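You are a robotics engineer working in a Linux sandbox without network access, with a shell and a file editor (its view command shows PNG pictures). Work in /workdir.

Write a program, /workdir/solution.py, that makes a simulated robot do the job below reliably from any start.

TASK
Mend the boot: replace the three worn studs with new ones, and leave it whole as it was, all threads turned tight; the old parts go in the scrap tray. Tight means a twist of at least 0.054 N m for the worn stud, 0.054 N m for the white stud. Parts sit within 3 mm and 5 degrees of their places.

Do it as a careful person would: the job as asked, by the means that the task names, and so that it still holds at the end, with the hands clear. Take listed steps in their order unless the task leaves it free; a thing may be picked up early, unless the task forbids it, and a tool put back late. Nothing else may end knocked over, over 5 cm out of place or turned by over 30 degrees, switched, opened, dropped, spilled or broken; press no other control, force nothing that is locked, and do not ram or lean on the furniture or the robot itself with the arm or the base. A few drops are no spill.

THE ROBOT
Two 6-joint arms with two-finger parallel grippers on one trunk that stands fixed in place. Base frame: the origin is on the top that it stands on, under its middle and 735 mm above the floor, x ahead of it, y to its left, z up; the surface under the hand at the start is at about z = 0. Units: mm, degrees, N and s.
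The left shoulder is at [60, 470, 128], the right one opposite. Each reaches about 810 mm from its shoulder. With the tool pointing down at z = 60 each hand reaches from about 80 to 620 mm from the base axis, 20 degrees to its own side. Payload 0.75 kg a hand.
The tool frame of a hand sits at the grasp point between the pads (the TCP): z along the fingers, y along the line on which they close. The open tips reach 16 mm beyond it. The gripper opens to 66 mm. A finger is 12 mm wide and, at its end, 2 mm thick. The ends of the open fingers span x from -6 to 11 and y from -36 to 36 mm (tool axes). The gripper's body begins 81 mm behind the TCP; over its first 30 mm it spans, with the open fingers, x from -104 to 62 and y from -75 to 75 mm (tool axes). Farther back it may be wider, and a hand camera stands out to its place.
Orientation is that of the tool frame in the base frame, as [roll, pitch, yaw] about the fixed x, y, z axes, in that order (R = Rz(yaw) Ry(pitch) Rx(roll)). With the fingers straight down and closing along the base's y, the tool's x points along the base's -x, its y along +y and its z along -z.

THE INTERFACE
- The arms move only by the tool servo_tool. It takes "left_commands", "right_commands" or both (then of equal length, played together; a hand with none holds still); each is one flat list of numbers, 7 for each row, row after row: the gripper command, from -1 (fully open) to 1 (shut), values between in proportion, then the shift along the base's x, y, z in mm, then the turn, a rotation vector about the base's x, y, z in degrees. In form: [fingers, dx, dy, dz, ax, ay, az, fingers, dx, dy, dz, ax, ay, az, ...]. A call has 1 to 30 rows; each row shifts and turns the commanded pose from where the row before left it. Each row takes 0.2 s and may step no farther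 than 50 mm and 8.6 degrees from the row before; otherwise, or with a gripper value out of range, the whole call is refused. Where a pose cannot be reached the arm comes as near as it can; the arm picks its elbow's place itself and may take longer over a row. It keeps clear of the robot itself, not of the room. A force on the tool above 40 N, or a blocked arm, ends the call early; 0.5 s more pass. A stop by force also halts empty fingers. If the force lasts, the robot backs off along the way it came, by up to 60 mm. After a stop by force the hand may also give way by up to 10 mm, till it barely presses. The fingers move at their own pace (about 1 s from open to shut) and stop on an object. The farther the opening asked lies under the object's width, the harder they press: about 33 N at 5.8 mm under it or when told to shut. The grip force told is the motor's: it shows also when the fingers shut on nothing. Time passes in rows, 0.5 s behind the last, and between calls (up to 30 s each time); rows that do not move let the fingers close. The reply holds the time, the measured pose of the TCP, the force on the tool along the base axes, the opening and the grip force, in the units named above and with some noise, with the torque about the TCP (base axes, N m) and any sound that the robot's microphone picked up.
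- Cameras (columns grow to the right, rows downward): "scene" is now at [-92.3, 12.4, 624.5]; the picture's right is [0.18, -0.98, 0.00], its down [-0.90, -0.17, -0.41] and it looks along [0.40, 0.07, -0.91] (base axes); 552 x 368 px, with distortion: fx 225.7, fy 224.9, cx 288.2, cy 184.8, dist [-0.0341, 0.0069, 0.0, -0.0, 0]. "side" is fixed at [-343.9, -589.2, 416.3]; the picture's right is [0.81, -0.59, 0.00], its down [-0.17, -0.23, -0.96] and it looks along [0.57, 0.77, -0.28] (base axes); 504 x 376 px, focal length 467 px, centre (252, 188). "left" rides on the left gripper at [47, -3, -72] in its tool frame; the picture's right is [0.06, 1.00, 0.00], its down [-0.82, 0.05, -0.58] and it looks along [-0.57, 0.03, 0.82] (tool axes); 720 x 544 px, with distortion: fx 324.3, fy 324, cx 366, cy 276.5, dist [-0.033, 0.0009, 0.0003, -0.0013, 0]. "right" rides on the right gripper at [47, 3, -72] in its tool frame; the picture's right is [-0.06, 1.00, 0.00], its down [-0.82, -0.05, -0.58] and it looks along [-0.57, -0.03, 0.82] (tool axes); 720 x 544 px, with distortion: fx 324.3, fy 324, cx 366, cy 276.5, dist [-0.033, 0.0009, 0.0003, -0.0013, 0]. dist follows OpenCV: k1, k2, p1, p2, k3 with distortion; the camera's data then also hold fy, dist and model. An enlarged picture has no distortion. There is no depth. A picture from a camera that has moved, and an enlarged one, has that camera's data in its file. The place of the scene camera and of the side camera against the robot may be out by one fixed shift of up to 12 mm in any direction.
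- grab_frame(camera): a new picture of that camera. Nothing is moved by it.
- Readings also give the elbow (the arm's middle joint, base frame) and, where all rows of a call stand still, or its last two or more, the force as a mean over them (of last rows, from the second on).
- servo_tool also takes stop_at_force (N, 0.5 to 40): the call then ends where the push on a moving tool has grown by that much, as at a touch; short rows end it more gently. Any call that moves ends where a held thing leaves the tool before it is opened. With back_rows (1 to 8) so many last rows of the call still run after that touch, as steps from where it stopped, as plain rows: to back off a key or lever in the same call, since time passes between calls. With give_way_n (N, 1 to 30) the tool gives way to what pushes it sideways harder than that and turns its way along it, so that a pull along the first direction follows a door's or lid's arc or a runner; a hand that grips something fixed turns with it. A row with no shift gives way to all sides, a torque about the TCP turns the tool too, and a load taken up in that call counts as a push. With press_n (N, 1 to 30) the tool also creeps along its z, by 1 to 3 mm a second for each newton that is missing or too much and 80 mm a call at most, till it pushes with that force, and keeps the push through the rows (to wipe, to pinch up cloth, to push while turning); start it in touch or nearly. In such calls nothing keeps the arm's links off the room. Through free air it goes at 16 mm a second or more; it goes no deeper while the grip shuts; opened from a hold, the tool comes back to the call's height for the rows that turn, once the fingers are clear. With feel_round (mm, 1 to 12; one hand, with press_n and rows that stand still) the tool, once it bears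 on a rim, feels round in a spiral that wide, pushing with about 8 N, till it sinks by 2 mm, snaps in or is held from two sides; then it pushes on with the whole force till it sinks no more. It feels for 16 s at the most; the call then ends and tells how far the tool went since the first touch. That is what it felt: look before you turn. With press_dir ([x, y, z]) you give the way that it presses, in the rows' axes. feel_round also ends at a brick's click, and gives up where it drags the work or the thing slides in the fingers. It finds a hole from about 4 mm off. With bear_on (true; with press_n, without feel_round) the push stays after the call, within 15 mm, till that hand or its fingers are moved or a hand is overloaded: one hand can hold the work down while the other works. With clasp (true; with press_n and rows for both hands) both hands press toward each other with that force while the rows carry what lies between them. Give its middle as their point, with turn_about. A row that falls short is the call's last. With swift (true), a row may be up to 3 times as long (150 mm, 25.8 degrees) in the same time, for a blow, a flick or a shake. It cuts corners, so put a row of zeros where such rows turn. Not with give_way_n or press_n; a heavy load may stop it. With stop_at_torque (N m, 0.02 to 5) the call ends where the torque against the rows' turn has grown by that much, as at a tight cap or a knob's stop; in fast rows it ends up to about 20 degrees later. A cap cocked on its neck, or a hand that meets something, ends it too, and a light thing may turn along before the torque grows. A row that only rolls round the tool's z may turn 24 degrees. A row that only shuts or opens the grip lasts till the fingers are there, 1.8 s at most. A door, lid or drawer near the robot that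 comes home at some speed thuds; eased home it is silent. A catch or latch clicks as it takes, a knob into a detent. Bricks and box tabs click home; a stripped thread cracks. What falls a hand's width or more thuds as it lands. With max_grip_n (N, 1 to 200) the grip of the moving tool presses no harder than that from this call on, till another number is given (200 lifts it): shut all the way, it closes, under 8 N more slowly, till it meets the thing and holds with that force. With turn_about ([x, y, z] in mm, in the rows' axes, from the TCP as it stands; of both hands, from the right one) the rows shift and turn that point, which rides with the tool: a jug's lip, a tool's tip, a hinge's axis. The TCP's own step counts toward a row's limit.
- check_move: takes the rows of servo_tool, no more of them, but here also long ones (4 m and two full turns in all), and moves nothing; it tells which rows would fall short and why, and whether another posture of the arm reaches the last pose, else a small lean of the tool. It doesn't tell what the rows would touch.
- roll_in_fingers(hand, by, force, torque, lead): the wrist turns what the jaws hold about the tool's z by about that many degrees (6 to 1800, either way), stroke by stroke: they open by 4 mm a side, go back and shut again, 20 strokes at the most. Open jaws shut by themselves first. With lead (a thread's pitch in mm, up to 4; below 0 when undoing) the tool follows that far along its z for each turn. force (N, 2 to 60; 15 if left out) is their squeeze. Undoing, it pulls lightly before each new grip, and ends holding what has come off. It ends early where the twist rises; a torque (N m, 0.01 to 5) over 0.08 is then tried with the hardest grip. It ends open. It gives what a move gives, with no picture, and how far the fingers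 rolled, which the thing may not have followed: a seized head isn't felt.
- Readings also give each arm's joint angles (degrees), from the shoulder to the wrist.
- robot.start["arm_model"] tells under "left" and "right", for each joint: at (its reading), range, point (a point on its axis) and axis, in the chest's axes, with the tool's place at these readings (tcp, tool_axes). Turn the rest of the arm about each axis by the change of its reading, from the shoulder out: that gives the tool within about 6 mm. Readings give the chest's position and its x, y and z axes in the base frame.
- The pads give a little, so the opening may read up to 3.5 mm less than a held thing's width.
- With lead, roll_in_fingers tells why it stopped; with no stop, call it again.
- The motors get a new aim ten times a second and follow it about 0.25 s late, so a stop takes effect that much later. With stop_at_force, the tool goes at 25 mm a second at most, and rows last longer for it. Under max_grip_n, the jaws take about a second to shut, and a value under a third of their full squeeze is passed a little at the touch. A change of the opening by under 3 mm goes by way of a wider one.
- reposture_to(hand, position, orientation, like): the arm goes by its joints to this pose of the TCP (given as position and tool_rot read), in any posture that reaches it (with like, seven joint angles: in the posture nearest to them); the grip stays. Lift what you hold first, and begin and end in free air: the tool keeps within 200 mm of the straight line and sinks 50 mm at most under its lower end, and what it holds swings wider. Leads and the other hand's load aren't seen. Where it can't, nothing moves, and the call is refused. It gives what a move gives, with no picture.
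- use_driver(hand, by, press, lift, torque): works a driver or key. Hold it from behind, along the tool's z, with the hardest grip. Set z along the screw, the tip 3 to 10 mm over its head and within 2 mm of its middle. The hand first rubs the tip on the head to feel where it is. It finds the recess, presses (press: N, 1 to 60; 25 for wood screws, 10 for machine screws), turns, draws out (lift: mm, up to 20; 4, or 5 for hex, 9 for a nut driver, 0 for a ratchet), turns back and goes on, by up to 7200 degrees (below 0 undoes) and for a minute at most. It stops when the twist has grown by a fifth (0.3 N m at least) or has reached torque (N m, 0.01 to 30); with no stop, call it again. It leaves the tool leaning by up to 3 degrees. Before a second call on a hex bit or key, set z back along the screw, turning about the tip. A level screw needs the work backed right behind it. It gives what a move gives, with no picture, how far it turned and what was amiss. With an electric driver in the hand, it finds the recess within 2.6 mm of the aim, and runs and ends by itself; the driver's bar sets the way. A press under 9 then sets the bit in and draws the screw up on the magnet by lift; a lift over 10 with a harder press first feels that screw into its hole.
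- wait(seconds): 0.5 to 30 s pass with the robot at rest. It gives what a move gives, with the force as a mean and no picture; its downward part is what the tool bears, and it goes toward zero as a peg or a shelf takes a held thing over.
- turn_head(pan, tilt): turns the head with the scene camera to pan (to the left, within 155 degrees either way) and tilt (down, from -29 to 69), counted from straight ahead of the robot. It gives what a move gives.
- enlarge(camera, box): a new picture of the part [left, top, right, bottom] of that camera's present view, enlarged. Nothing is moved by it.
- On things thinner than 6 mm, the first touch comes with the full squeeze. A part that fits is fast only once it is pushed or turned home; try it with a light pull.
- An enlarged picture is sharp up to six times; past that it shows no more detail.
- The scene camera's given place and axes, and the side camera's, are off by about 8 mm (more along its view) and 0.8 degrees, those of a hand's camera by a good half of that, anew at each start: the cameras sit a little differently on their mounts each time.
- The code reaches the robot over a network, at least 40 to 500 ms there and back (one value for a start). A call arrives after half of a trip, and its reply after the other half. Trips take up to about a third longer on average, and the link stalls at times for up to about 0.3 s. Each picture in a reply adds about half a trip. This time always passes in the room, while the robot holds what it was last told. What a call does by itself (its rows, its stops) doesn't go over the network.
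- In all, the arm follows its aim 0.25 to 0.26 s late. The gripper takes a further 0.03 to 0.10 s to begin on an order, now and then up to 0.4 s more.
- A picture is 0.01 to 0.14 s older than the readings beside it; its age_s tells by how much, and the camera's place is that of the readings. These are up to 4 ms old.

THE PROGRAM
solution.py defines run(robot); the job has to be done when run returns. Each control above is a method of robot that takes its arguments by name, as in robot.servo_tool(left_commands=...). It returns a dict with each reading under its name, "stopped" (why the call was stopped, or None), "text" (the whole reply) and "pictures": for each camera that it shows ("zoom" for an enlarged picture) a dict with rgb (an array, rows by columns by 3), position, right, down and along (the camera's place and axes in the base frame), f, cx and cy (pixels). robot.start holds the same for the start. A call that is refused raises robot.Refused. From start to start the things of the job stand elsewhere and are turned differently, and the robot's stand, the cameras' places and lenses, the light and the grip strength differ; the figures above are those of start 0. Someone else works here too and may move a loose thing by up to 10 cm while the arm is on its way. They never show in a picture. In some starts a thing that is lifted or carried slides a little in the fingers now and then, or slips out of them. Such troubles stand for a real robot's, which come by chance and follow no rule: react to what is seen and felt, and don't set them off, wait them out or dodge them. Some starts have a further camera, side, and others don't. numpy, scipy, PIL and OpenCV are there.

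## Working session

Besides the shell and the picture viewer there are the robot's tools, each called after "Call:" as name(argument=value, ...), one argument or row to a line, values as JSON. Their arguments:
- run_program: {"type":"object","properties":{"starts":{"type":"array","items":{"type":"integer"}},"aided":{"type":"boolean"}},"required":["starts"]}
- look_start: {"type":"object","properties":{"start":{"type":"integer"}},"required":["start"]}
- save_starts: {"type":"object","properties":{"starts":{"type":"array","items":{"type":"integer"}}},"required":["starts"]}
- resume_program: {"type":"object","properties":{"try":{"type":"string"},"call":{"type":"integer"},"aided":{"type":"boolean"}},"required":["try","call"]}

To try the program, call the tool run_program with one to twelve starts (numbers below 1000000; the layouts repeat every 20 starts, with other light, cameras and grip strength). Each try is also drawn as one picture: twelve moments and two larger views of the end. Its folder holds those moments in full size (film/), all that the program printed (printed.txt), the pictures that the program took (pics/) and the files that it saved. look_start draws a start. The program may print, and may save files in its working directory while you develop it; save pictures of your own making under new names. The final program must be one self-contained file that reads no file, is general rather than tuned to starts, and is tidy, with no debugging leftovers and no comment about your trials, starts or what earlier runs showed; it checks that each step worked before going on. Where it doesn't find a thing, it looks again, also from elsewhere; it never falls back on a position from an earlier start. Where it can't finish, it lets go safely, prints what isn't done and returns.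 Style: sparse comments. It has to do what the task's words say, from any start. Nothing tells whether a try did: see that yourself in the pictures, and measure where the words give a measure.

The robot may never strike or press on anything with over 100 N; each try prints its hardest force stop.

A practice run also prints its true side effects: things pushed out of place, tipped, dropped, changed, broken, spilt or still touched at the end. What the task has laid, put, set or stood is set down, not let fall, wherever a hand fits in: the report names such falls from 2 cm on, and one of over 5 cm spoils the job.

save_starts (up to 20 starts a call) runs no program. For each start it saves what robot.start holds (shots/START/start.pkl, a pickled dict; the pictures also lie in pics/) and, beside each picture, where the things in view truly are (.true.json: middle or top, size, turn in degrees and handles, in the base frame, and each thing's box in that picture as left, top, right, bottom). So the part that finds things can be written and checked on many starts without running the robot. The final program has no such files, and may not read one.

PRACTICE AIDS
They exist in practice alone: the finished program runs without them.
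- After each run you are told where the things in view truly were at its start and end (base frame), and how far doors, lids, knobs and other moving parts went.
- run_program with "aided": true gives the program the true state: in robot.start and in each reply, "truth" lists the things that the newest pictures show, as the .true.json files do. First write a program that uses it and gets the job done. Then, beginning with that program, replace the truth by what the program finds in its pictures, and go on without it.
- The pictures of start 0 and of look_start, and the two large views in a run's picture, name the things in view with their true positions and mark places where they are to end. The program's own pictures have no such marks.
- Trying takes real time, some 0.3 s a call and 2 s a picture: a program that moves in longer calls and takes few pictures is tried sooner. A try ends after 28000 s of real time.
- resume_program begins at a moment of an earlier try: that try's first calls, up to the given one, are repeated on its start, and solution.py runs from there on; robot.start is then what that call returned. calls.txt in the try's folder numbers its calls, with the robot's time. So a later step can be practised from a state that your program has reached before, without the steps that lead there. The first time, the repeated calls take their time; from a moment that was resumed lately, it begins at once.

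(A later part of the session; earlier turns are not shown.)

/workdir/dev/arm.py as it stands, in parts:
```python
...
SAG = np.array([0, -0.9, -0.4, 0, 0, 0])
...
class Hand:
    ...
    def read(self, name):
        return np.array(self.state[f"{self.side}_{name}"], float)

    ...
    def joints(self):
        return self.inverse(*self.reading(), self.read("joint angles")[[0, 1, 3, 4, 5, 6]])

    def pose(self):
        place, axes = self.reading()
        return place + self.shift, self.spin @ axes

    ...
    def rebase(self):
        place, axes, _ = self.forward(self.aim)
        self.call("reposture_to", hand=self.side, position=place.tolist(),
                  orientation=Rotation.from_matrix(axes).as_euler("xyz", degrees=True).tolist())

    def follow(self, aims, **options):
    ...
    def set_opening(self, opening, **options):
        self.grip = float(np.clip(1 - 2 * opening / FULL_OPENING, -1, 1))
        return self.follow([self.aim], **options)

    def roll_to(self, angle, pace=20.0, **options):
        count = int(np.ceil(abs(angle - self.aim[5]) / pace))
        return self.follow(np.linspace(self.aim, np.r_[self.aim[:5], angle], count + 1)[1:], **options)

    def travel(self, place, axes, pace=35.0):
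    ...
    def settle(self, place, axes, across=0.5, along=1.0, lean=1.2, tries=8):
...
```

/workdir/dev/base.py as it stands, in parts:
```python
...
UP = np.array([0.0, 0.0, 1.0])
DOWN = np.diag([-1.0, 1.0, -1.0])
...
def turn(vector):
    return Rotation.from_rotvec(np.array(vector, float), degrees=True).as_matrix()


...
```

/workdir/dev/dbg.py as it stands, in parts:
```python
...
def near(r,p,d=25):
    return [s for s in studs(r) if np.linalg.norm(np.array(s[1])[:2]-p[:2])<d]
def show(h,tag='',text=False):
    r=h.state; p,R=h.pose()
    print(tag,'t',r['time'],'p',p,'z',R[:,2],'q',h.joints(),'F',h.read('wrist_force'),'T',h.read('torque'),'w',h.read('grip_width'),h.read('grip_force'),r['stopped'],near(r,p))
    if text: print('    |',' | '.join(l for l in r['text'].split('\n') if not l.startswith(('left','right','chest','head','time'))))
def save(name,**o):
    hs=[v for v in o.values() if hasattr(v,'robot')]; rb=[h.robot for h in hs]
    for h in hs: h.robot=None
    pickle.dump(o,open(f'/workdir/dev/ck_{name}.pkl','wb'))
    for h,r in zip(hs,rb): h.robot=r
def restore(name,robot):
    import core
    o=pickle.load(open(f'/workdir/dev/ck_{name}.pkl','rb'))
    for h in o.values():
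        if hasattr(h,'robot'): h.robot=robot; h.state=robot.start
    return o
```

View /workdir/pics/a.png

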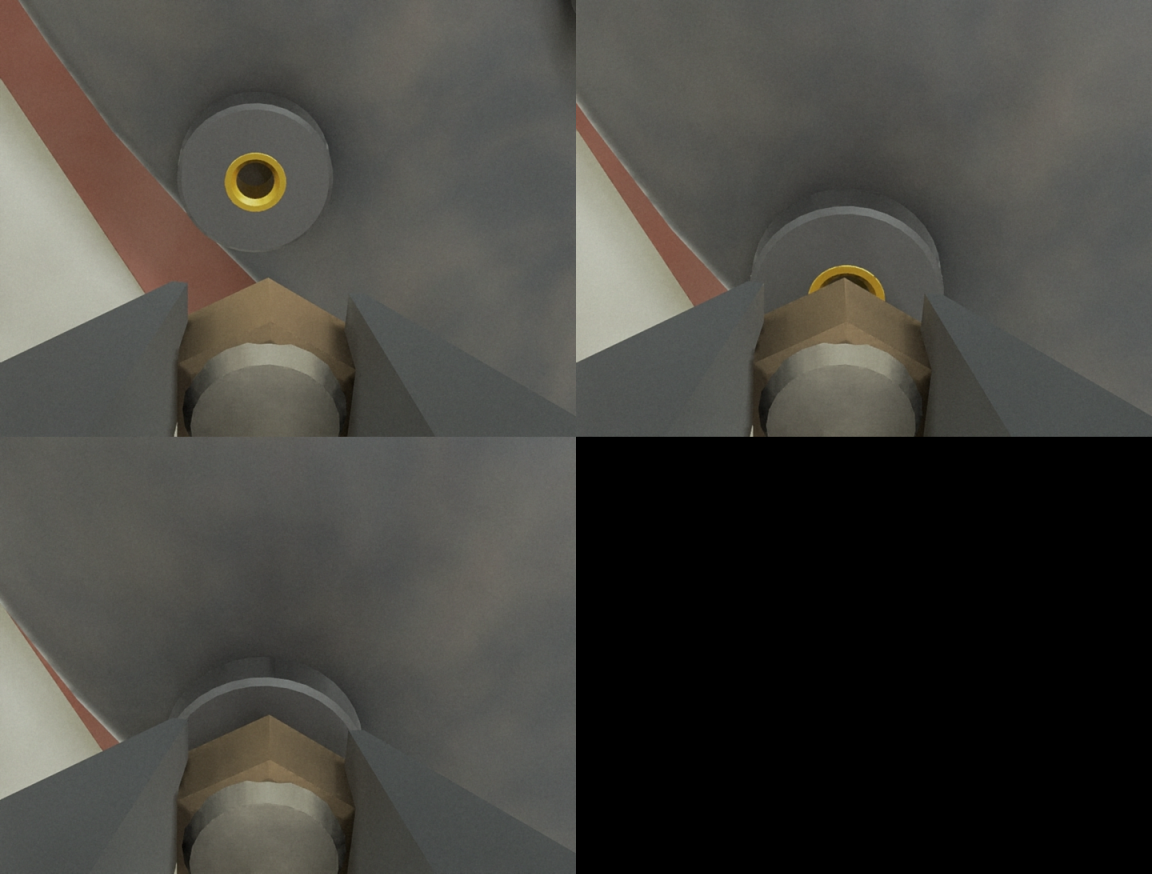

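```bash
cd /workdir && cat > solution.py <<'E'
import sys; sys.path.insert(0,'/workdir/dev')
from arm import *; from dbg import *
def run(robot):
    o=restore('c',robot); seats=o['seats']; L=o['L']; s=seats[3]
    L.aim=L.joints()+SAG; L.rebase()
    for k in range(6):
        L.set_opening(27); L.roll_to(125.7)
        A=turn([0,0,60])@DOWN
        L.settle(s.place+UP*(21.2-0.67*k),A,0.7,1.2); L.set_opening(0,max_grip_n=20)
        L.aim[1]+=0.5
        if k<5: L.roll_to(L.aim[5]-240); show(L,'r',1)
        else:
            save('d',L=L,seats=seats)
            for i in range(30):
                L.follow([L.aim-[0,0,0,0,0,10]]*3); e=L.aim-L.joints()
                print(i,L.joints()[5].round(1),e[5].round(2),L.read('torque'),L.read('grip_width'),L.pose()[0],near(L.state,s.place),[l for l in L.state['text'].split('\n') if 'sound' in l or 'heard' in l])
                if abs(e[5])>2.5 or L.joints()[5]<-160: break
E
```

```text
(no output)
```

Call:
resume_program(
  try="012_start1",
  call=150,
  aided=true,
)

```text
start 1: the program ran to its end; ended at 349 s after 92 calls; force stops 0; side effects: worn stud3 is still touched; picture: runs/013_start1/film.png
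truly, at the start (base frame, mm): white stud middle [197.0, -161.0, 31.0], turned -90.0 degrees; white stud middle [236.0, -48.0, 140.0], turned -90.0 degrees; white stud middle [178.0, 10.0, 140.0], turned -90.0 degrees; white stud middle [197.0, -208.0, 31.0], turned -90.0 degrees; white stud middle [197.0, -255.0, 31.0], turned -90.0 degrees; white stud middle [228.0, 140.0, 140.0], turned -90.0 degrees; worn stud middle [184.0, -48.0, 137.0], turned -90.0 degrees; worn stud middle [236.0, 10.0, 137.0], turned -90.0 degrees; worn stud middle [185.0, 140.0, 137.0], turned -90.0 degrees; scrap tray top [207.0, 287.0, 12.0], turned -87.0 degrees; boot stand middle [207.0, 42.0, 71.0], turned -90.0 degrees; stud block middle [197.0, -208.0, 16.0], turned -90.0 degrees; stud leaflet middle [483.0, 66.0, 133.0], turned -80.0 degrees; red work board middle [207.0, 42.0, 4.0], turned -90.0 degrees; scrap tray middle [207.0, 287.0, 19.0], turned -87.0 degrees
truly, at the end (base frame, mm): white stud middle [197.0, -161.0, 31.0], turned -90.0 degrees; white stud middle [236.0, -47.0, 140.0], turned -90.0 degrees; white stud middle [178.0, 11.0, 140.0], turned -90.0 degrees; white stud middle [197.0, -208.0, 31.0], turned -90.0 degrees; white stud middle [197.0, -255.0, 31.0], turned -90.0 degrees; white stud middle [228.0, 141.0, 140.0], turned -90.0 degrees; worn stud middle [184.0, -47.0, 137.0], turned -90.0 degrees; worn stud middle [236.0, 11.0, 138.0], turned -88.0 degrees; worn stud middle [185.0, 141.0, 137.0], turned -90.0 degrees; scrap tray top [207.0, 287.0, 12.0], turned -87.0 degrees; boot stand middle [207.0, 43.0, 71.0], turned -90.0 degrees; red work board middle [207.0, 42.0, 4.0], turned -90.0 degrees; stud leaflet middle [483.0, 66.0, 133.0], turned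 -80.0 degrees; stud block middle [197.0, -208.0, 16.0], turned -90.0 degrees; scrap tray middle [207.0, 287.0, 19.0], turned -87.0 degrees
n ', [236.0, 11.0, 138.0], -65.0, 0)] []
6 56.0 -0.47 [0.2  0.06 0.02] 0.0 [233.88   8.05 163.8 ] [('worn ', [236.0, 11.0, 138.0], -65.0, 0)] []
7 45.6 -0.03 [0.16 0.15 0.03] 0.0 [233.98   7.75 164.  ] [('worn ', [236.0, 11.0, 138.0], -65.0, 0)] []
8 35.6 -0.03 [0.08 0.13 0.03] 0.0 [234.18   8.55 164.1 ] [('worn ', [236.0, 11.0, 138.0], -66.0, 0)] []
9 25.8 -0.23 [0.18 0.05 0.03] 0.0 [234.08   8.25 164.1 ] [('worn ', [236.0, 11.0, 138.0], -66.0, 0)] []
10 15.7 -0.11 [0.19 0.01 0.  ] 0.0 [233.78   8.15 164.  ] [('worn ', [236.0, 11.0, 138.0], -67.0, 0)] []
11 5.4 0.13 [0.09 0.1  0.02] 0.0 [233.48  10.15 164.  ] [('worn ', [236.0, 11.0, 138.0], -71.0, 0)] []
12 -4.6 0.19 [-0.17 -0.11  0.02] 0.0 [234.98  10.45 164.2 ] [('worn ', [236.0, 11.0, 138.0], -71.0, 0)] []
13 -14.6 0.19 [-0.16 -0.14  0.02] 0.0 [234.88  10.95 164.1 ] [('worn ', [236.0, 11.0, 138.0], -71.0, 0)] []
14 -24.9 0.42 [-0.18 -0.1   0.05] 0.0 [234.58  10.85 164.1 ] [('worn ', [236.0, 11.0, 138.0], -71.0, 0)] []
15 -34.7 0.26 [-0.15 -0.12  0.01] 0.0 [234.48  10.95 164.2 ] [('worn ', [236.0, 11.0, 138.0], -71.0, 0)] []
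16 -44.9 0.49 [-0.14 -0.13  0.04] 0.0 [234.68  10.45 164.2 ] [('worn ', [236.0, 11.0, 138.0], -71.0, 0)] []
17 -54.8 0.31 [-0.11 -0.16  0.03] 0.0 [234.78  10.45 164.2 ] [('worn ', [236.0, 11.0, 138.0], -71.0, 0)] []
18 -64.8 0.32 [-0.15 -0.06  0.02] 0.0 [235.18  10.75 164.3 ] [('worn ', [236.0, 11.0, 138.0], -71.0, 0)] []
19 -74.6 0.16 [-0.13 -0.15  0.03] 0.0 [235.88  10.15 164.3 ] [('worn ', [236.0, 11.0, 138.0], -72.0, 0)] []
20 -84.5 0.07 [-0.04 -0.01  0.01] 0.0 [235.88  10.25 164.3 ] [('worn ', [236.0, 11.0, 138.0], -72.0, 0)] []
21 -94.8 0.36 [-0.12 -0.09  0.01] 0.0 [235.98  10.45 164.4 ] [('worn ', [236.0, 11.0, 138.0], -72.0, 0)] []
22 -104.4 -0.06 [0.01 0.08 0.03] 0.0 [236.48   9.95 164.4 ] [('worn ', [236.0, 11.0, 138.0], -72.0, 0)] []
23 -114.5 0.05 [-0.1  -0.04 -0.01] 0.0 [236.68   9.95 164.4 ] [('worn ', [236.0, 11.0, 138.0], -72.0, 0)] []
24 -124.1 -0.36 [-0.23 -0.04  0.01] 0.0 [236.88  10.45 164.4 ] [('worn ', [236.0, 11.0, 138.0], -72.0, 0)] []
25 -134.2 -0.26 [ 0.05  0.07 -0.03] 0.0 [236.98  10.45 164.4 ] [('worn ', [236.0, 11.0, 138.0], -72.0, 0)] []
26 -144.1 -0.3 [0.16 0.17 0.02] 0.0 [237.38  10.65 164.  ] [('worn ', [236.0, 11.0, 138.0], -72.0, 0)] []
27 -153.9 -0.54 [0.17 0.12 0.01] 0.0 [237.58  10.25 164.  ] [('worn ', [236.0, 11.0, 138.0], -79.0, 0)] []
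28 -163.8 -0.63 [0.14 0.15 0.04] 0.0 [237.58   9.65 164.2 ] [('worn ', [236.0, 11.0, 138.0], -88.0, 0)] []
```

```bash
cd /workdir && grep -v nudge runs/013_start1/printed.txt | cut -c1-230; grep -c nudge runs/013_start1/printed.txt; tail -2 runs/012_start1/calls.txt
```

```text
r t 222.8 p [236.18   9.65 153.9 ] z [ 0.    0.02 -1.  ] q [  69.51   29.26   62.31   -1.82   90.47 -113.8 ] F [ 0.4 -0.8 -0.8] T [ 0.02 -0.03  0.  ] w 15.4 19.7 None [('worn ', [236.0, 11.0, 141.0], 30.0, 1)]
    | 
r t 238.4 p [235.98   9.65 153.8 ] z [-0.    0.04 -1.  ] q [  69.57   30.04   61.06   -1.91   91.89 -113.87] F [ 3.3 -8.6  1.3] T [0.11 0.02 0.05] w 15.4 17.7 None [('worn ', [236.0, 11.0, 140.0], 151.0, 1)]
    | 
r t 256.3 p [236.18   9.35 155.2 ] z [-0.01  0.05 -1.  ] q [  69.55   31.18   58.93   -1.89   94.09 -113.76] F [  3.2 -10.9   4.8] T [0.14 0.08 0.05] w 15.4 19.8 None [('worn ', [236.0, 11.0, 139.0], -89.0, 1)]
    | 
r t 276.8 p [235.28   9.55 158.3 ] z [ 0.01  0.06 -1.  ] q [  70.09   31.09   58.52   -3.     94.65 -113.64] F [ 1.2 -4.7  0.6] T [ 0.01  0.05 -0.01] w 15.4 20.0 None [('worn ', [236.0, 11.0, 139.0], 31.0, 1)]
    | 
r t 296.2 p [236.28  11.05 168.7 ] z [-0.06  0.02 -1.  ] q [68.2  30.04 58.21  1.27 95.07 20.84] F [  3.9 -10.    2.7] T [0.17 0.   0.03] w 0.0 16.8 stopped in row 7 (left hand): the held thing left the tool; the commanded pose is
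    | stopped in row 7 (left hand): the held thing left the tool; the commanded pose is now the measured one
0 116.7 -1.13 [0.17 0.13 0.01] 0.0 [234.38   8.35 164.1 ] [('worn ', [236.0, 11.0, 138.0], -44.0, 0)] []
1 106.6 -1.06 [ 0.23 -0.01  0.05] 0.0 [234.68   7.85 164.  ] [('worn ', [236.0, 11.0, 138.0], -44.0, 0)] []
2 96.4 -0.84 [-0.16 -0.13 -0.03] 0.0 [234.28   8.25 164.  ] [('worn ', [236.0, 11.0, 138.0], -54.0, 0)] []
3 86.5 -0.93 [0.11 0.17 0.05] 0.0 [234.38   7.95 163.9 ] [('worn ', [236.0, 11.0, 138.0], -54.0, 0)] []
4 76.3 -0.72 [-0.07 -0.13  0.02] 0.0 [234.18   7.95 163.9 ] [('worn ', [236.0, 11.0, 138.0], -57.0, 0)] []
5 66.2 -0.63 [-0.17 -0.08 -0.02] 0.0 [233.88   8.25 163.9 ] [('worn ', [236.0, 11.0, 138.0], -65.0, 0)] []
6 56.0 -0.47 [0.2  0.06 0.02] 0.0 [233.88   8.05 163.8 ] [('worn ', [236.0, 11.0, 138.0], -65.0, 0)] []
7 45.6 -0.03 [0.16 0.15 0.03] 0.0 [233.98   7.75 164.  ] [('worn ', [236.0, 11.0, 138.0], -65.0, 0)] []
8 35.6 -0.03 [0.08 0.13 0.03] 0.0 [234.18   8.55 164.1 ] [('worn ', [236.0, 11.0, 138.0], -66.0, 0)] []
9 25.8 -0.23 [0.18 0.05 0.03] 0.0 [234.08   8.25 164.1 ] [('worn ', [236.0, 11.0, 138.0], -66.0, 0)] []
10 15.7 -0.11 [0.19 0.01 0.  ] 0.0 [233.78   8.15 164.  ] [('worn ', [236.0, 11.0, 138.0], -67.0, 0)] []
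11 5.4 0.13 [0.09 0.1  0.02] 0.0 [233.48  10.15 164.  ] [('worn ', [236.0, 11.0, 138.0], -71.0, 0)] []
12 -4.6 0.19 [-0.17 -0.11  0.02] 0.0 [234.98  10.45 164.2 ] [('worn ', [236.0, 11.0, 138.0], -71.0, 0)] []
13 -14.6 0.19 [-0.16 -0.14  0.02] 0.0 [234.88  10.95 164.1 ] [('worn ', [236.0, 11.0, 138.0], -71.0, 0)] []
14 -24.9 0.42 [-0.18 -0.1   0.05] 0.0 [234.58  10.85 164.1 ] [('worn ', [236.0, 11.0, 138.0], -71.0, 0)] []
15 -34.7 0.26 [-0.15 -0.12  0.01] 0.0 [234.48  10.95 164.2 ] [('worn ', [236.0, 11.0, 138.0], -71.0, 0)] []
16 -44.9 0.49 [-0.14 -0.13  0.04] 0.0 [234.68  10.45 164.2 ] [('worn ', [236.0, 11.0, 138.0], -71.0, 0)] []
17 -54.8 0.31 [-0.11 -0.16  0.03] 0.0 [234.78  10.45 164.2 ] [('worn ', [236.0, 11.0, 138.0], -71.0, 0)] []
18 -64.8 0.32 [-0.15 -0.06  0.02] 0.0 [235.18  10.75 164.3 ] [('worn ', [236.0, 11.0, 138.0], -71.0, 0)] []
19 -74.6 0.16 [-0.13 -0.15  0.03] 0.0 [235.88  10.15 164.3 ] [('worn ', [236.0, 11.0, 138.0], -72.0, 0)] []
20 -84.5 0.07 [-0.04 -0.01  0.01] 0.0 [235.88  10.25 164.3 ] [('worn ', [236.0, 11.0, 138.0], -72.0, 0)] []
21 -94.8 0.36 [-0.12 -0.09  0.01] 0.0 [235.98  10.45 164.4 ] [('worn ', [236.0, 11.0, 138.0], -72.0, 0)] []
22 -104.4 -0.06 [0.01 0.08 0.03] 0.0 [236.48   9.95 164.4 ] [('worn ', [236.0, 11.0, 138.0], -72.0, 0)] []
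23 -114.5 0.05 [-0.1  -0.04 -0.01] 0.0 [236.68   9.95 164.4 ] [('worn ', [236.0, 11.0, 138.0], -72.0, 0)] []
24 -124.1 -0.36 [-0.23 -0.04  0.01] 0.0 [236.88  10.45 164.4 ] [('worn ', [236.0, 11.0, 138.0], -72.0, 0)] []
25 -134.2 -0.26 [ 0.05  0.07 -0.03] 0.0 [236.98  10.45 164.4 ] [('worn ', [236.0, 11.0, 138.0], -72.0, 0)] []
26 -144.1 -0.3 [0.16 0.17 0.02] 0.0 [237.38  10.65 164.  ] [('worn ', [236.0, 11.0, 138.0], -72.0, 0)] []
27 -153.9 -0.54 [0.17 0.12 0.01] 0.0 [237.58  10.25 164.  ] [('worn ', [236.0, 11.0, 138.0], -79.0, 0)] []
28 -163.8 -0.63 [0.14 0.15 0.04] 0.0 [237.58   9.65 164.2 ] [('worn ', [236.0, 11.0, 138.0], -88.0, 0)] []
39
149 206.4 s servo_tool
150 207.7 s servo_tool
```

```bash
cd /workdir && grep -v '^[0-9]' runs/013_start1/printed.txt | cut -c1-130 | head -50; sed -n 1,12p runs/013_start1/calls.txt | tr '\n' ';'; grep -n "" runs/013_start1/calls.txt | sed -n '148,175p' | tr '\n' ';'
```

```text
   nudge [-0.18 -1.24  1.86  0.66 -1.98  0.32] [-0.11 -0.29  0.29 -0.06 -0.12 -0.12] [ 0.82  1.15  1.   -0.08 -0.1 ]
   nudge [ 0.    0.    0.   -0.34  0.23  0.  ] [-0.   -0.    0.   -0.27 -0.22 -0.  ] [ 1.42 -0.05  0.9  -0.49 -0.21]
   nudge [ 0.    0.    0.   -0.38 -0.16  0.  ] [ 0.   -0.   -0.   -0.06  0.16  0.  ] [-0.58  0.25  1.2  -0.38  0.18]
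   nudge [ 0.   -0.14  0.    0.13  0.11  0.  ] [-0.   -0.12  0.    0.07 -0.02 -0.  ] [-0.08  0.05  0.9  -0.43  0.1 ]
r t 222.8 p [236.18   9.65 153.9 ] z [ 0.    0.02 -1.  ] q [  69.51   29.26   62.31   -1.82   90.47 -113.8 ] F [ 0.4 -0.8 -0.8] T 
    | 
   nudge [ 0.   -0.45  0.    0.27  0.19  0.  ] [-0.    0.34 -0.   -0.03 -0.09 -0.  ] [ 0.52 -0.55 -2.67 -0.26 -0.22]
   nudge [ 0.    0.31  0.   -0.08 -0.16  0.  ] [ 0.    0.3   0.   -0.08 -0.18  0.  ] [ 0.42 -0.55 -2.77 -0.26 -0.22]
   nudge [ 0.    0.32  0.   -0.06 -0.14  0.  ] [-0.    0.37 -0.    0.14  0.19  0.  ] [-0.28 -0.65 -1.77 -0.25  0.01]
   nudge [ 0.    0.2   0.    0.14 -0.12  0.  ] [-0.    0.23 -0.   -0.02  0.09 -0.  ] [ 0.22 -0.15 -1.37 -0.08 -0.09]
   nudge [0.   0.16 0.   0.   0.   0.  ] [-0.  -0.2  0.   0.  -0.  -0. ] [ 0.52 -0.35  0.73 -0.54 -0.29]
r t 238.4 p [235.98   9.65 153.8 ] z [-0.    0.04 -1.  ] q [  69.57   30.04   61.06   -1.91   91.89 -113.87] F [ 3.3 -8.6  1.3] T 
    | 
   nudge [ 0.   -0.34  0.    0.24  0.44  0.  ] [-0.    0.62 -0.   -0.08  0.12 -0.  ] [ 0.32  0.05 -5.04  0.2  -0.61]
   nudge [ 0.    0.59  0.   -0.09  0.07  0.  ] [-0.    0.63 -0.    0.09  0.07 -0.  ] [ 0.22 -1.15 -3.84 -0.11 -0.55]
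   nudge [ 0.    0.45  0.    0.06 -0.27  0.  ] [ 0.    0.3   0.   -0.05  0.04  0.  ] [ 0.02  0.15 -2.74  0.11 -0.56]
   nudge [0.   0.32 0.   0.   0.08 0.  ] [ 0.   -0.09  0.    0.   -0.41  0.  ] [-0.08  0.05 -1.34 -0.34 -0.76]
   nudge [0.   0.16 0.   0.   0.   0.  ] [-0.    0.27  0.    0.   -0.   -0.  ] [ 0.42 -0.45 -2.94 -0.43 -0.71]
   nudge [ 0.    0.34  0.   -0.07 -0.12  0.  ] [ 0.    0.05  0.   -0.02 -0.2   0.  ] [-0.18 -0.45 -0.94 -0.7  -0.78]
r t 256.3 p [236.18   9.35 155.2 ] z [-0.01  0.05 -1.  ] q [  69.55   31.18   58.93   -1.89   94.09 -113.76] F [  3.2 -10.9   4.8]
    | 
   nudge [ 0.35 -1.26  2.07 -0.64 -2.1   0.35] [-0.2   0.94 -0.02  0.12  0.05 -0.29] [ 1.32  0.15 -8.01  0.85  0.51]
   nudge [ 0.    0.94  0.   -0.37  0.06  0.  ] [-0.    0.86 -0.   -0.05  0.01 -0.  ] [ 0.62 -0.65 -6.81  0.5   0.71]
   nudge [ 0.    0.8   0.   -0.1  -0.11  0.  ] [ 0.    0.85 -0.    0.04  0.1   0.  ] [ 0.02 -1.05 -6.01  0.47  0.85]
   nudge [ 0.    0.7   0.    0.1  -0.18  0.  ] [ 0.    0.71 -0.   -0.06 -0.04  0.  ] [ 0.02 -0.65 -5.91  0.64  0.75]
   nudge [ 0.    0.69  0.    0.06 -0.07  0.  ] [ 0.    0.68 -0.   -0.02  0.    0.  ] [-0.08 -0.45 -5.81  0.73  0.7 ]
   nudge [0.   0.68 0.   0.07 0.   0.  ] [ 0.    0.63  0.   -0.13 -0.    0.  ] [ 0.42 -0.35 -8.91  0.72  0.48]
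   nudge [ 0.    1.04  0.   -0.08  0.    0.  ] [-0.    0.73  0.    0.13 -0.   -0.  ] [-0.08 -0.65 -7.61  0.27  0.51]
   nudge [0.   0.89 0.   0.09 0.   0.  ] [ 0.    0.45  0.   -0.02 -0.    0.  ] [ 0.32 -1.05 -4.61 -0.29  0.14]
r t 276.8 p [235.28   9.55 158.3 ] z [ 0.01  0.06 -1.  ] q [  70.09   31.09   58.52   -3.     94.65 -113.64] F [ 1.2 -4.7  0.6] T 
    | 
   nudge [0.   0.42 0.   0.28 0.12 0.  ] [ 0.    0.43  0.   -0.09 -0.45  0.  ] [ 0.42 -0.95 -4.78 -0.28 -0.45]
   nudge [ 0.    0.56  0.    0.   -0.22  0.  ] [ 0.    0.68  0.    0.   -0.47  0.  ] [ 0.12 -0.75 -7.68 -0.09 -0.32]
   nudge [ 0.    0.9   0.    0.   -0.07  0.  ] [ 0.    0.97  0.   -0.   -0.5   0.  ] [ -0.18  -0.65 -10.88   0.04  -0.29]
   nudge [ 0.16  0.13  1.87 -0.28 -2.08  0.29] [ 0.16  0.19  0.7  -0.09 -0.36  0.17] [-1.38  0.75 -5.28  0.52  0.13]
   nudge [0.   0.61 0.   0.29 0.43 0.  ] [-0.    0.66  0.   -0.08 -0.06 -0.  ] [ 0.42 -0.05 -6.18  0.35 -0.35]
   nudge [ 0.    0.72  0.   -0.11  0.05  0.  ] [ 0.    0.69  0.   -0.   -0.31  0.  ] [ 0.12 -0.75 -6.98  0.13 -0.34]
   nudge [ 0.    0.81  0.    0.   -0.09  0.  ] [-0.    0.88 -0.    0.    0.12 -0.  ] [ 0.02 -0.25 -7.28  0.32 -0.22]
   nudge [0.   0.85 0.   0.   0.06 0.  ] [ 0.    0.87 -0.    0.    0.08  0.  ] [ 0.02 -0.35 -7.28  0.32 -0.22]
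r t 296.2 p [236.28  11.05 168.7 ] z [-0.06  0.02 -1.  ] q [68.2  30.04 58.21  1.27 95.07 20.84] F [  3.9 -10.    2.7] T [0.17 0. 
    | stopped in row 7 (left hand): the held thing left the tool; the commanded pose is now the measured one
   nudge [ 0.6  -2.36  7.57 -0.87 -8.82 -0.34] [-0.57 -0.75  2.08  1.73 -2.03 -0.55] [-1.38  0.45 -4.65 -1.34  1.32]
   nudge [-0.57 -0.75  2.08  1.73 -2.03 -0.55] [-0.58 -0.4   2.13  1.83 -2.14 -0.54] [-1.48  0.05 -7.95 -1.1   1.53]
   nudge [-0.58 -0.4   2.13  1.83 -2.14 -0.54] [-0.55 -0.33  2.    1.67 -1.96 -0.51] [-1.28  0.25 -7.85 -0.93  1.43]
   nudge [-0.55 -0.33  2.    1.67 -1.96 -0.51] [-0.52  0.03  1.78  1.55 -1.75 -0.48] [-0.98  0.05 -9.75 -0.57  1.45]
   nudge [-0.52  0.    1.78  1.55 -1.75 -0.48] [-0.5   0.    1.64  1.35 -1.78 -0.47] [-0.28 -0.35 -9.55 -0.58  1.23]
   nudge [-0.5   0.09  1.64  1.35 -1.78 -0.47] [-0.51 -0.56  1.84  1.44 -2.38 -0.49] [-0.18 -1.45 -5.05 -1.59  0.88]
   nudge [-0.51 -0.56  1.84  1.44 -2.38 -0.49] [-0.5  -0.03  1.8   1.33 -2.18 -0.46] [ 0.02 -1.05 -9.35 -0.91  1.07]
   nudge [-0.5   0.    1.8   1.33 -2.18 -0.46] [-0.48 -0.    1.84  1.31 -2.05 -0.44] [-0.28 -0.55 -9.35 -0.77  1.1 ]
1 1.8 s servo_tool;2 4.2 s servo_tool;3 4.3 s grab_frame;4 7.5 s servo_tool;5 8.5 s servo_tool;6 8.6 s grab_frame;7 11.8 s servo_tool;8 13.2 s servo_tool;9 14.6 s servo_tool;10 16.0 s servo_tool;11 17.4 s servo_tool;12 18.9 s servo_tool;148:148 205.4 s servo_tool;149:149 206.4 s servo_tool;150:150 207.7 s servo_tool;151:151 208.5 s reposture_to;152:152 209.5 s servo_tool;153:153 212.5 s servo_tool;154:154 214.0 s servo_tool;155:155 215.4 s servo_tool;156:156 216.9 s servo_tool;157:157 218.4 s servo_tool;158:158 219.7 s servo_tool;159:159 222.8 s servo_tool;160:160 223.8 s servo_tool;161:161 226.8 s servo_tool;162:162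 228.2 s servo_tool;163:163 229.6 s servo_tool;164:164 231.1 s servo_tool;165:165 232.5 s servo_tool;166:166 233.9 s servo_tool;167:167 235.3 s servo_tool;168:168 238.4 s servo_tool;169:169 239.4 s servo_tool;170:170 242.6 s servo_tool;171:171 244.1 s servo_tool;172:172 245.5 s servo_tool;173:173 246.9 s servo_tool;174:174 248.4 s servo_tool;175:175 249.9 s servo_tool;
```

```bash
cd /workdir && cat > solution.py <<'E'
import sys; sys.path.insert(0,'/workdir/dev')
from arm import *; from dbg import *
def run(robot):
    o=restore('c',robot); seats=o['seats']; L=o['L']; s=seats[3]
    L.aim=L.joints()+SAG; L.rebase()
    for k in range(6):
        L.set_opening(27); L.roll_to(125.7)
        A=turn([0,0,60])@DOWN
        L.settle(s.place+UP*(21.2-0.67*k),A,0.7,1.2); L.set_opening(0,max_grip_n=20)
        if k<5: L.follow(np.linspace(L.aim,L.aim+[0,0.3,0,0,0,-240],13)[1:]); show(L,'r')
        else:
            save('d',L=L,seats=seats)
            for i in range(30):
                L.follow([L.aim-[0,0,0,0,0,10]]*3); e=L.aim-L.joints()
                print(i,L.joints()[5].round(1),e[5].round(2),L.read('torque')[2],L.read('grip_width'),L.pose()[0],near(L.state,s.place)[0][1:3],[l for l in L.state['text'].split('\n') if 'sound' in l or 'heard' in l])
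                if abs(e[5])>2.5 or L.joints()[5]<-160: break
E
```

```text
(no output)
```

Call:
resume_program(
  try="012_start1",
  call=150,
  aided=true,
)

```text
start 1: the program ran to its end; ended at 306 s after 61 calls; force stops 0; side effects: worn stud3 is still touched; picture: runs/014_start1/film.png
truly, at the start (base frame, mm): white stud middle [197.0, -161.0, 31.0], turned -90.0 degrees; white stud middle [236.0, -48.0, 140.0], turned -90.0 degrees; white stud middle [178.0, 10.0, 140.0], turned -90.0 degrees; white stud middle [197.0, -208.0, 31.0], turned -90.0 degrees; white stud middle [197.0, -255.0, 31.0], turned -90.0 degrees; white stud middle [228.0, 140.0, 140.0], turned -90.0 degrees; worn stud middle [184.0, -48.0, 137.0], turned -90.0 degrees; worn stud middle [236.0, 10.0, 137.0], turned -90.0 degrees; worn stud middle [185.0, 140.0, 137.0], turned -90.0 degrees; scrap tray top [207.0, 287.0, 12.0], turned -87.0 degrees; boot stand middle [207.0, 42.0, 71.0], turned -90.0 degrees; stud block middle [197.0, -208.0, 16.0], turned -90.0 degrees; stud leaflet middle [483.0, 66.0, 133.0], turned -80.0 degrees; red work board middle [207.0, 42.0, 4.0], turned -90.0 degrees; scrap tray middle [207.0, 287.0, 19.0], turned -87.0 degrees
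truly, at the end (base frame, mm): white stud middle [197.0, -161.0, 31.0], turned -90.0 degrees; white stud middle [240.0, -44.0, 140.0], turned -89.0 degrees; white stud middle [180.0, 13.0, 140.0], turned -89.0 degrees; white stud middle [197.0, -208.0, 31.0], turned -90.0 degrees; white stud middle [197.0, -255.0, 31.0], turned -90.0 degrees; white stud middle [227.0, 144.0, 140.0], turned -89.0 degrees; worn stud middle [188.0, -45.0, 137.0], turned -89.0 degrees; worn stud middle [238.0, 14.0, 137.0], turned -65.0 degrees; worn stud middle [184.0, 143.0, 137.0], turned -89.0 degrees; scrap tray top [207.0, 287.0, 12.0], turned -87.0 degrees; boot stand middle [208.0, 46.0, 71.0], turned -89.0 degrees; red work board middle [207.0, 43.0, 4.0], turned -90.0 degrees; stud leaflet middle [483.0, 66.0, 133.0], turned -80.0 degrees; stud block middle [197.0, -208.0, 16.0], turned -90.0 degrees; scrap tray middle [207.0, 287.0, 19.0], turned -87.0 degrees
.  ] [-0.    0.   -0.    0.16 -0.1  -0.  ] [-0.08 -1.05  0.95 -0.58  0.43]
   nudge [ 0.    0.    0.    0.13 -0.27  0.  ] [-0.   0.  -0.   0.1 -0.1 -0. ] [ 0.22 -0.65  0.95 -0.45  0.47]
0 116.2 -0.6 0.09 20.8 [233.88   7.35 150.3 ] ([236.0, 11.0, 138.0], 151.0) []
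1 105.7 -0.08 0.0 15.0 [231.48   5.75 150.7 ] ([236.0, 11.0, 138.0], 140.0) []
2 96.1 -0.51 0.01 15.0 [230.58   6.65 150.8 ] ([236.0, 11.0, 138.0], 131.0) []
3 85.9 -0.34 -0.02 14.7 [230.18   7.65 150.7 ] ([236.0, 11.0, 138.0], 120.0) []
4 75.9 -0.32 0.01 14.7 [229.88   8.75 150.7 ] ([236.0, 11.0, 138.0], 111.0) []
5 66.1 -0.48 0.07 14.7 [229.78   9.65 150.7 ] ([236.0, 11.0, 138.0], 101.0) []
6 56.5 -0.9 0.09 14.7 [229.98  10.75 150.8 ] ([236.0, 11.0, 138.0], 92.0) []
7 46.3 -0.73 0.01 14.7 [229.98  11.45 150.5 ] ([236.0, 11.0, 138.0], 82.0) []
8 36.3 -0.7 0.07 14.7 [230.58  12.45 150.7 ] ([236.0, 11.0, 138.0], 72.0) []
9 26.2 -0.59 0.07 14.7 [230.98  13.15 150.8 ] ([236.0, 11.0, 138.0], 62.0) []
10 16.2 -0.63 0.08 14.7 [232.08  14.05 150.9 ] ([236.0, 10.0, 138.0], 52.0) []
11 5.9 -0.35 0.03 14.7 [232.88  14.55 150.6 ] ([236.0, 10.0, 138.0], 42.0) []
12 -3.9 -0.54 0.04 14.7 [234.08  15.15 150.8 ] ([236.0, 10.0, 138.0], 33.0) []
13 -14.0 -0.38 0.04 14.7 [234.88  15.35 150.8 ] ([236.0, 10.0, 138.0], 23.0) []
14 -24.0 -0.42 0.04 14.7 [236.08  15.35 150.8 ] ([236.0, 10.0, 138.0], 13.0) []
15 -33.8 -0.63 0.07 14.7 [237.18  15.05 150.7 ] ([236.0, 10.0, 138.0], 3.0) []
16 -44.0 -0.37 0.03 14.7 [238.38  15.15 150.7 ] ([236.0, 10.0, 138.0], -7.0) []
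17 -53.9 -0.51 0.02 14.7 [239.28  14.95 150.9 ] ([236.0, 10.0, 137.0], -17.0) []
18 -63.8 -0.64 0.06 14.7 [240.08  14.35 150.8 ] ([236.0, 10.0, 137.0], -27.0) []
19 -74.1 -0.27 0.03 14.7 [241.08  13.45 150.6 ] ([236.0, 10.0, 137.0], -38.0) []
20 -83.4 -1.03 0.15 14.7 [241.58  12.85 150.7 ] ([236.0, 10.0, 137.0], -47.0) []
21 -93.2 -1.23 0.16 15.0 [242.18  12.05 150.5 ] ([236.0, 10.0, 137.0], -57.0) []
22 -103.0 -1.43 0.2 14.7 [242.38  11.05 150.7 ] ([236.0, 10.0, 137.0], -66.0) []
23 -113.8 -0.57 0.12 12.8 [243.68   9.75 150.9 ] ([236.0, 10.0, 137.0], -67.0) []
24 -123.3 -1.09 0.17 11.2 [244.68   8.85 151.3 ] ([236.0, 11.0, 137.0], -67.0) []
25 -133.1 -1.29 0.17 10.2 [245.28   7.75 151.2 ] ([236.0, 11.0, 137.0], -67.0) []
26 -143.7 -0.74 0.09 5.1 [246.78   7.25 152.6 ] ([237.0, 13.0, 138.0], -66.0) []
27 -153.9 -0.47 0.03 2.2 [247.08   6.35 152.7 ] ([238.0, 14.0, 137.0], -66.0) []
28 -163.9 0.0 -0.01 0.0 [247.78   5.55 153.3 ] ([238.0, 14.0, 137.0], -65.0) []
```

```bash
cd /workdir && grep -v '^[0-9]' runs/014_start1/printed.txt | cut -c1-200 | head -30;  grep '^[0-9]' runs/014_start1/printed.txt | head -8
```

```text
   nudge [-0.17 -1.22  1.96  0.66 -2.1   0.23] [-0.06 -0.39  0.3  -0.2  -0.05 -0.06] [ 0.72  1.45  1.8  -0.04 -0.24]
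   nudge [ 0.   -0.21  0.   -0.34  0.29  0.  ] [-0.   -0.09 -0.   -0.12  0.14 -0.  ] [ 0.52  0.75  0.8  -0.17 -0.05]
   nudge [ 0.    0.    0.   -0.22  0.15  0.  ] [ 0.   -0.    0.   -0.23 -0.25  0.  ] [ 0.32 -0.45  0.7  -0.49 -0.21]
r t 221.5 p [235.88   9.65 154.  ] z [ 0.    0.01 -1.  ] q [  69.41   28.63   63.32   -1.5    89.36 -113.78] F [ 2.2 -4.6  0.6] T [0.06 0.06 0.01] w 15.4 20.1 None [('worn ', [236.0, 10.0, 141.0], 31.
r t 230.0 p [235.28   9.75 153.2 ] z [-0.    0.01 -1.  ] q [  69.44   28.77   63.23   -1.4    89.56 -113.97] F [-1.6  5.9  0.3] T [-0.31  0.    0.01] w 15.4 20.5 None [('worn ', [236.0, 11.0, 140.0], 
   nudge [ 0.   -0.21  0.   -0.11 -0.08  0.  ] [-0.    0.09 -0.    0.04  0.13 -0.  ] [ 0.02 -0.05 -0.14 -0.41  0.32]
r t 239.9 p [236.18   9.85 153.4 ] z [ 0.    0.01 -1.  ] q [  69.43   28.64   63.41   -1.64   89.3  -114.16] F [ 0.5 -2.1  0. ] T [-0.1   0.06  0.03] w 15.4 17.9 None [('worn ', [236.0, 11.0, 139.0], 
r t 248.6 p [234.98   9.75 152.5 ] z [ 0.    0.01 -1.  ] q [  69.58   28.65   63.57   -1.67   89.23 -113.81] F [ 0.1 -0.2  0.4] T [-0.23  0.06  0.03] w 15.4 20.5 None [('worn ', [236.0, 11.0, 139.0], 
r t 257.2 p [236.28  10.05 151.7 ] z [ 0.01  0.01 -1.  ] q [  69.46   28.68   63.68   -1.75   89.06 -113.52] F [ 0.9 -2.5  4.2] T [0.05 0.07 0.01] w 15.4 17.3 None [('worn ', [236.0, 11.0, 138.0], 151
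   nudge [ 0.   -0.19  0.    0.07  0.    0.  ] [-0.    0.29 -0.    0.02  0.   -0.  ] [ 0.62 -0.65 -1.25 -0.6   0.21]
   nudge [ 0.    0.14  0.   -0.1  -0.22  0.  ] [ 0.    0.19 -0.    0.12  0.12  0.  ] [-0.18 -1.35  0.55 -0.72  0.39]
   nudge [ 0.    0.    0.    0.18 -0.34  0.  ] [-0.    0.   -0.    0.16 -0.1  -0.  ] [-0.08 -1.05  0.95 -0.58  0.43]
   nudge [ 0.    0.    0.    0.13 -0.27  0.  ] [-0.   0.  -0.   0.1 -0.1 -0. ] [ 0.22 -0.65  0.95 -0.45  0.47]
0 116.2 -0.6 0.09 20.8 [233.88   7.35 150.3 ] ([236.0, 11.0, 138.0], 151.0) []
1 105.7 -0.08 0.0 15.0 [231.48   5.75 150.7 ] ([236.0, 11.0, 138.0], 140.0) []
2 96.1 -0.51 0.01 15.0 [230.58   6.65 150.8 ] ([236.0, 11.0, 138.0], 131.0) []
3 85.9 -0.34 -0.02 14.7 [230.18   7.65 150.7 ] ([236.0, 11.0, 138.0], 120.0) []
4 75.9 -0.32 0.01 14.7 [229.88   8.75 150.7 ] ([236.0, 11.0, 138.0], 111.0) []
5 66.1 -0.48 0.07 14.7 [229.78   9.65 150.7 ] ([236.0, 11.0, 138.0], 101.0) []
6 56.5 -0.9 0.09 14.7 [229.98  10.75 150.8 ] ([236.0, 11.0, 138.0], 92.0) []
7 46.3 -0.73 0.01 14.7 [229.98  11.45 150.5 ] ([236.0, 11.0, 138.0], 82.0) []
```

```bash
cd /workdir && cat > solution.py <<'E'
import sys; sys.path.insert(0,'/workdir/dev')
from arm import *; from dbg import *
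def run(robot):
    o=restore('c',robot); seats=o['seats']; L=o['L']; s=seats[3]
    L.aim=L.joints()+SAG; L.rebase()
    for k in range(6):
        L.set_opening(27); L.roll_to(125.7)
        A=turn([0,0,60])@DOWN
        L.settle(s.place+UP*(23.7-0.67*k),A,0.7,1.2); L.set_opening(0,max_grip_n=20)
        if k<5: L.follow(np.linspace(L.aim,L.aim+[0,0.3,0,0,0,-240],13)[1:])
        else:
            L.roll_to(L.aim[5]-150)
            save('d',L=L,seats=seats)
            for i in range(28):
                L.follow([L.aim-[0,0,0,0,0,5]]*4); e=L.aim-L.joints()
                print(i,L.joints()[5].round(1),e[5].round(2),L.read('torque')[2],L.read('grip_width'),L.read('grip_force'),L.pose()[0],near(L.state,s.place)[0][2],[l for l in L.state['text'].split('\n') if not l.startswith(('left','right','chest','head','time')) and l])
                if abs(e[5])>4.5 or L.joints()[5]<-165: break
E
```

```text
(no output)
```

Call:
resume_program(
  try="012_start1",
  call=150,
  aided=true,
)

```text
start 1: the program ran to its end; ended at 312 s after 61 calls; force stops 0; side effects: worn stud3 is still touched; picture: runs/015_start1/film.png
truly, at the start (base frame, mm): white stud middle [197.0, -161.0, 31.0], turned -90.0 degrees; white stud middle [236.0, -48.0, 140.0], turned -90.0 degrees; white stud middle [178.0, 10.0, 140.0], turned -90.0 degrees; white stud middle [197.0, -208.0, 31.0], turned -90.0 degrees; white stud middle [197.0, -255.0, 31.0], turned -90.0 degrees; white stud middle [228.0, 140.0, 140.0], turned -90.0 degrees; worn stud middle [184.0, -48.0, 137.0], turned -90.0 degrees; worn stud middle [236.0, 10.0, 137.0], turned -90.0 degrees; worn stud middle [185.0, 140.0, 137.0], turned -90.0 degrees; scrap tray top [207.0, 287.0,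 12.0], turned -87.0 degrees; boot stand middle [207.0, 42.0, 71.0], turned -90.0 degrees; stud block middle [197.0, -208.0, 16.0], turned -90.0 degrees; stud leaflet middle [483.0, 66.0, 133.0], turned -80.0 degrees; red work board middle [207.0, 42.0, 4.0], turned -90.0 degrees; scrap tray middle [207.0, 287.0, 19.0], turned -87.0 degrees
truly, at the end (base frame, mm): white stud middle [197.0, -160.0, 31.0], turned -90.0 degrees; white stud middle [237.0, -44.0, 140.0], turned -89.0 degrees; white stud middle [178.0, 13.0, 140.0], turned -89.0 degrees; white stud middle [197.0, -207.0, 31.0], turned -90.0 degrees; white stud middle [197.0, -254.0, 31.0], turned -90.0 degrees; white stud middle [227.0, 144.0, 140.0], turned -89.0 degrees; worn stud middle [185.0, -45.0, 137.0], turned -89.0 degrees; worn stud middle [236.0, 14.0, 137.0], turned -66.0 degrees; worn stud middle [184.0, 143.0, 137.0], turned -89.0 degrees; scrap tray top [207.0, 288.0, 12.0], turned -87.0 degrees; boot stand middle [207.0, 46.0, 71.0], turned -89.0 degrees; red work board middle [207.0, 43.0, 4.0], turned -90.0 degrees; stud leaflet middle [483.0, 66.0, 133.0], turned -80.0 degrees; stud block middle [197.0, -207.0, 16.0], turned -90.0 degrees; scrap tray middle [207.0, 288.0, 19.0], turned -87.0 degrees
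0.    0.    0.09  0.  ] [ 0.   -0.11 -0.   -0.    0.05  0.  ] [ 0.12  0.05  1.29 -0.39 -0.03]
   nudge [ 0.   -0.15  0.    0.    0.    0.  ] [-0.   -0.13  0.    0.   -0.   -0.  ] [ 0.12 -0.25  0.89 -0.47  0.02]
   nudge [ 0.    0.    0.   -0.12 -0.34  0.  ] [-0.    0.   -0.    0.29 -0.25 -0.  ] [-0.08 -1.15  0.92 -0.77  0.3 ]
   nudge [ 0.    0.    0.    0.14 -0.3   0.  ] [0.   0.   0.   0.05 0.24 0.  ] [-0.98  0.55  0.82 -0.23  0.45]
   nudge [0.   0.   0.   0.21 0.25 0.  ] [-0.   -0.    0.    0.13 -0.22 -0.  ] [ 0.22 -0.45  0.82 -0.6   0.2 ]
   nudge [ 0.    0.    0.   -0.06 -0.25  0.  ] [ 0.    0.   -0.   -0.09 -0.08 -0.  ] [ 0.42 -0.55  0.95 -0.42  0.1 ]
0 -29.0 -0.52 -0.02 15.4 20.7 [235.98   9.65 152.9 ] -3.0 []
1 -34.1 -0.37 0.04 15.4 20.4 [235.98   9.75 152.9 ] -9.0 []
2 -39.0 -0.53 -0.01 15.4 20.2 [235.98   9.75 152.9 ] -13.0 []
3 -43.8 -0.68 0.01 15.4 20.2 [235.88   9.75 152.9 ] -18.0 []
4 -49.1 -0.4 0.03 15.4 19.8 [235.98   9.85 152.9 ] -23.0 []
5 -54.2 -0.33 0.06 15.4 19.6 [235.88   9.85 152.8 ] -28.0 []
6 -59.3 -0.23 0.02 15.4 19.7 [235.88   9.85 152.8 ] -34.0 []
7 -63.9 -0.55 0.05 15.4 20.1 [235.88   9.95 152.8 ] -38.0 []
8 -69.0 -0.52 0.1 15.4 20.0 [235.88   9.95 152.8 ] -43.0 []
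9 -73.5 -0.97 0.09 15.4 20.0 [235.88   9.95 152.8 ] -48.0 []
10 -78.9 -0.57 0.09 15.4 20.6 [235.88  10.05 152.8 ] -53.0 []
11 -83.4 -1.1 0.08 15.4 20.0 [235.88  10.05 152.8 ] -58.0 []
12 -88.5 -0.96 0.12 15.4 20.1 [235.78  10.05 152.8 ] -63.0 []
13 -93.5 -1.01 0.15 15.4 19.8 [235.78  10.15 152.8 ] -68.0 []
14 -97.5 -2.03 0.28 15.7 20.7 [235.98  10.25 152.8 ] -69.0 []
15 -102.4 -2.04 0.28 16.0 22.7 [236.78  10.45 152.7 ] -69.0 []
16 -107.7 -1.73 0.21 16.6 20.9 [237.08  10.65 152.7 ] -69.0 []
17 -112.8 -1.72 0.23 16.6 21.8 [238.08  10.75 152.9 ] -68.0 []
18 -118.0 -1.51 0.17 17.0 19.6 [238.68  10.85 153.  ] -68.0 []
19 -123.8 -0.72 0.09 16.0 18.5 [239.68  10.15 153.1 ] -67.0 []
20 -128.6 -0.89 0.11 15.4 18.0 [240.18   9.55 153.1 ] -67.0 []
21 -133.2 -1.3 0.13 15.0 18.5 [240.48   9.15 153.3 ] -68.0 []
22 -138.4 -1.13 0.14 14.4 19.8 [240.78   8.85 153.5 ] -68.0 []
23 -143.1 -1.43 0.21 14.1 18.9 [241.08   8.45 153.6 ] -68.0 []
24 -147.9 -1.63 0.18 14.1 18.3 [241.38   7.95 153.4 ] -68.0 []
25 -154.3 -0.16 0.01 0.0 8.3 [245.98   6.35 155.6 ] -66.0 []
26 -154.3 0.0 -0.01 0.0 25.4 [246.18   6.25 155.7 ] -66.0 ['stopped in row 1 (left hand): the held thing left the tool; the commanded pose is now the measured one']
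27 -158.9 -0.4 0.03 0.0 25.7 [246.18   6.15 155.8 ] -66.0 []
```

```bash
cd /workdir && d=$(ls -d runs/* | tail -1); echo $d; grep '^[0-9]' $d/printed.txt | cut -c1-160| head -12
```

```text
runs/015_start1
0 -29.0 -0.52 -0.02 15.4 20.7 [235.98   9.65 152.9 ] -3.0 []
1 -34.1 -0.37 0.04 15.4 20.4 [235.98   9.75 152.9 ] -9.0 []
2 -39.0 -0.53 -0.01 15.4 20.2 [235.98   9.75 152.9 ] -13.0 []
3 -43.8 -0.68 0.01 15.4 20.2 [235.88   9.75 152.9 ] -18.0 []
4 -49.1 -0.4 0.03 15.4 19.8 [235.98   9.85 152.9 ] -23.0 []
5 -54.2 -0.33 0.06 15.4 19.6 [235.88   9.85 152.8 ] -28.0 []
6 -59.3 -0.23 0.02 15.4 19.7 [235.88   9.85 152.8 ] -34.0 []
7 -63.9 -0.55 0.05 15.4 20.1 [235.88   9.95 152.8 ] -38.0 []
8 -69.0 -0.52 0.1 15.4 20.0 [235.88   9.95 152.8 ] -43.0 []
9 -73.5 -0.97 0.09 15.4 20.0 [235.88   9.95 152.8 ] -48.0 []
10 -78.9 -0.57 0.09 15.4 20.6 [235.88  10.05 152.8 ] -53.0 []
11 -83.4 -1.1 0.08 15.4 20.0 [235.88  10.05 152.8 ] -58.0 []
```

```bash
cd /workdir && sed -n '178,186p' runs/015_start1/calls.txt | tr '\n' ';'; wc -l runs/015_start1/calls.txt; cat > solution.py <<'E'
import sys; sys.path.insert(0,'/workdir/dev')
from arm import *; from dbg import *
def run(robot):
    o=restore('d',robot); seats=o['seats']; L=o['L']; s=seats[3]
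    def rep(tag):
        print(tag,L.joints()[5].round(1),(L.aim-L.joints())[5].round(2),L.read('torque')[2],L.read('grip_width'),L.pose()[0],near(L.state,s.place)[0][2],L.state['time'],(L.state['stopped'] or '')[:200])
    rep('start')
    for pace,lim in ((20,0.06),(10,0.06),(10,0.1),(5,0.06),(5,0.1),(20,0.1)):
        L.roll_to(100); L.follow([L.aim]*2); rep('back')
        L.roll_to(-110,pace=pace if pace>7 else 7.1,stop_at_torque=lim); rep(f'pace {pace} lim {lim}')
        L.follow([L.joints()+SAG]*3); rep('  hold')
    L.set_opening(27); L.follow([L.aim-[0,6,0,0,0,0]]*3)
    L.travel(np.array([200,300,200.]),DOWN); L.roll_to(-30)
    R=Hand.__new__(Hand)
    robot.grab_frame(camera='scene'); robot.grab_frame(camera='side')
    robot.enlarge(camera='side',box=[60,60,260,220])
    L.roll_to(60); robot.enlarge(camera='side',box=[60,60,260,220]); robot.grab_frame(camera='scene')
E
```

```text
178 261.7 s servo_tool;179 262.7 s servo_tool;180 265.9 s servo_tool;181 267.4 s servo_tool;182 268.6 s servo_tool;183 270.8 s servo_tool;184 272.2 s servo_tool;185 273.7 s servo_tool;186 275.1 s servo_tool;211 runs/015_start1/calls.txt
```

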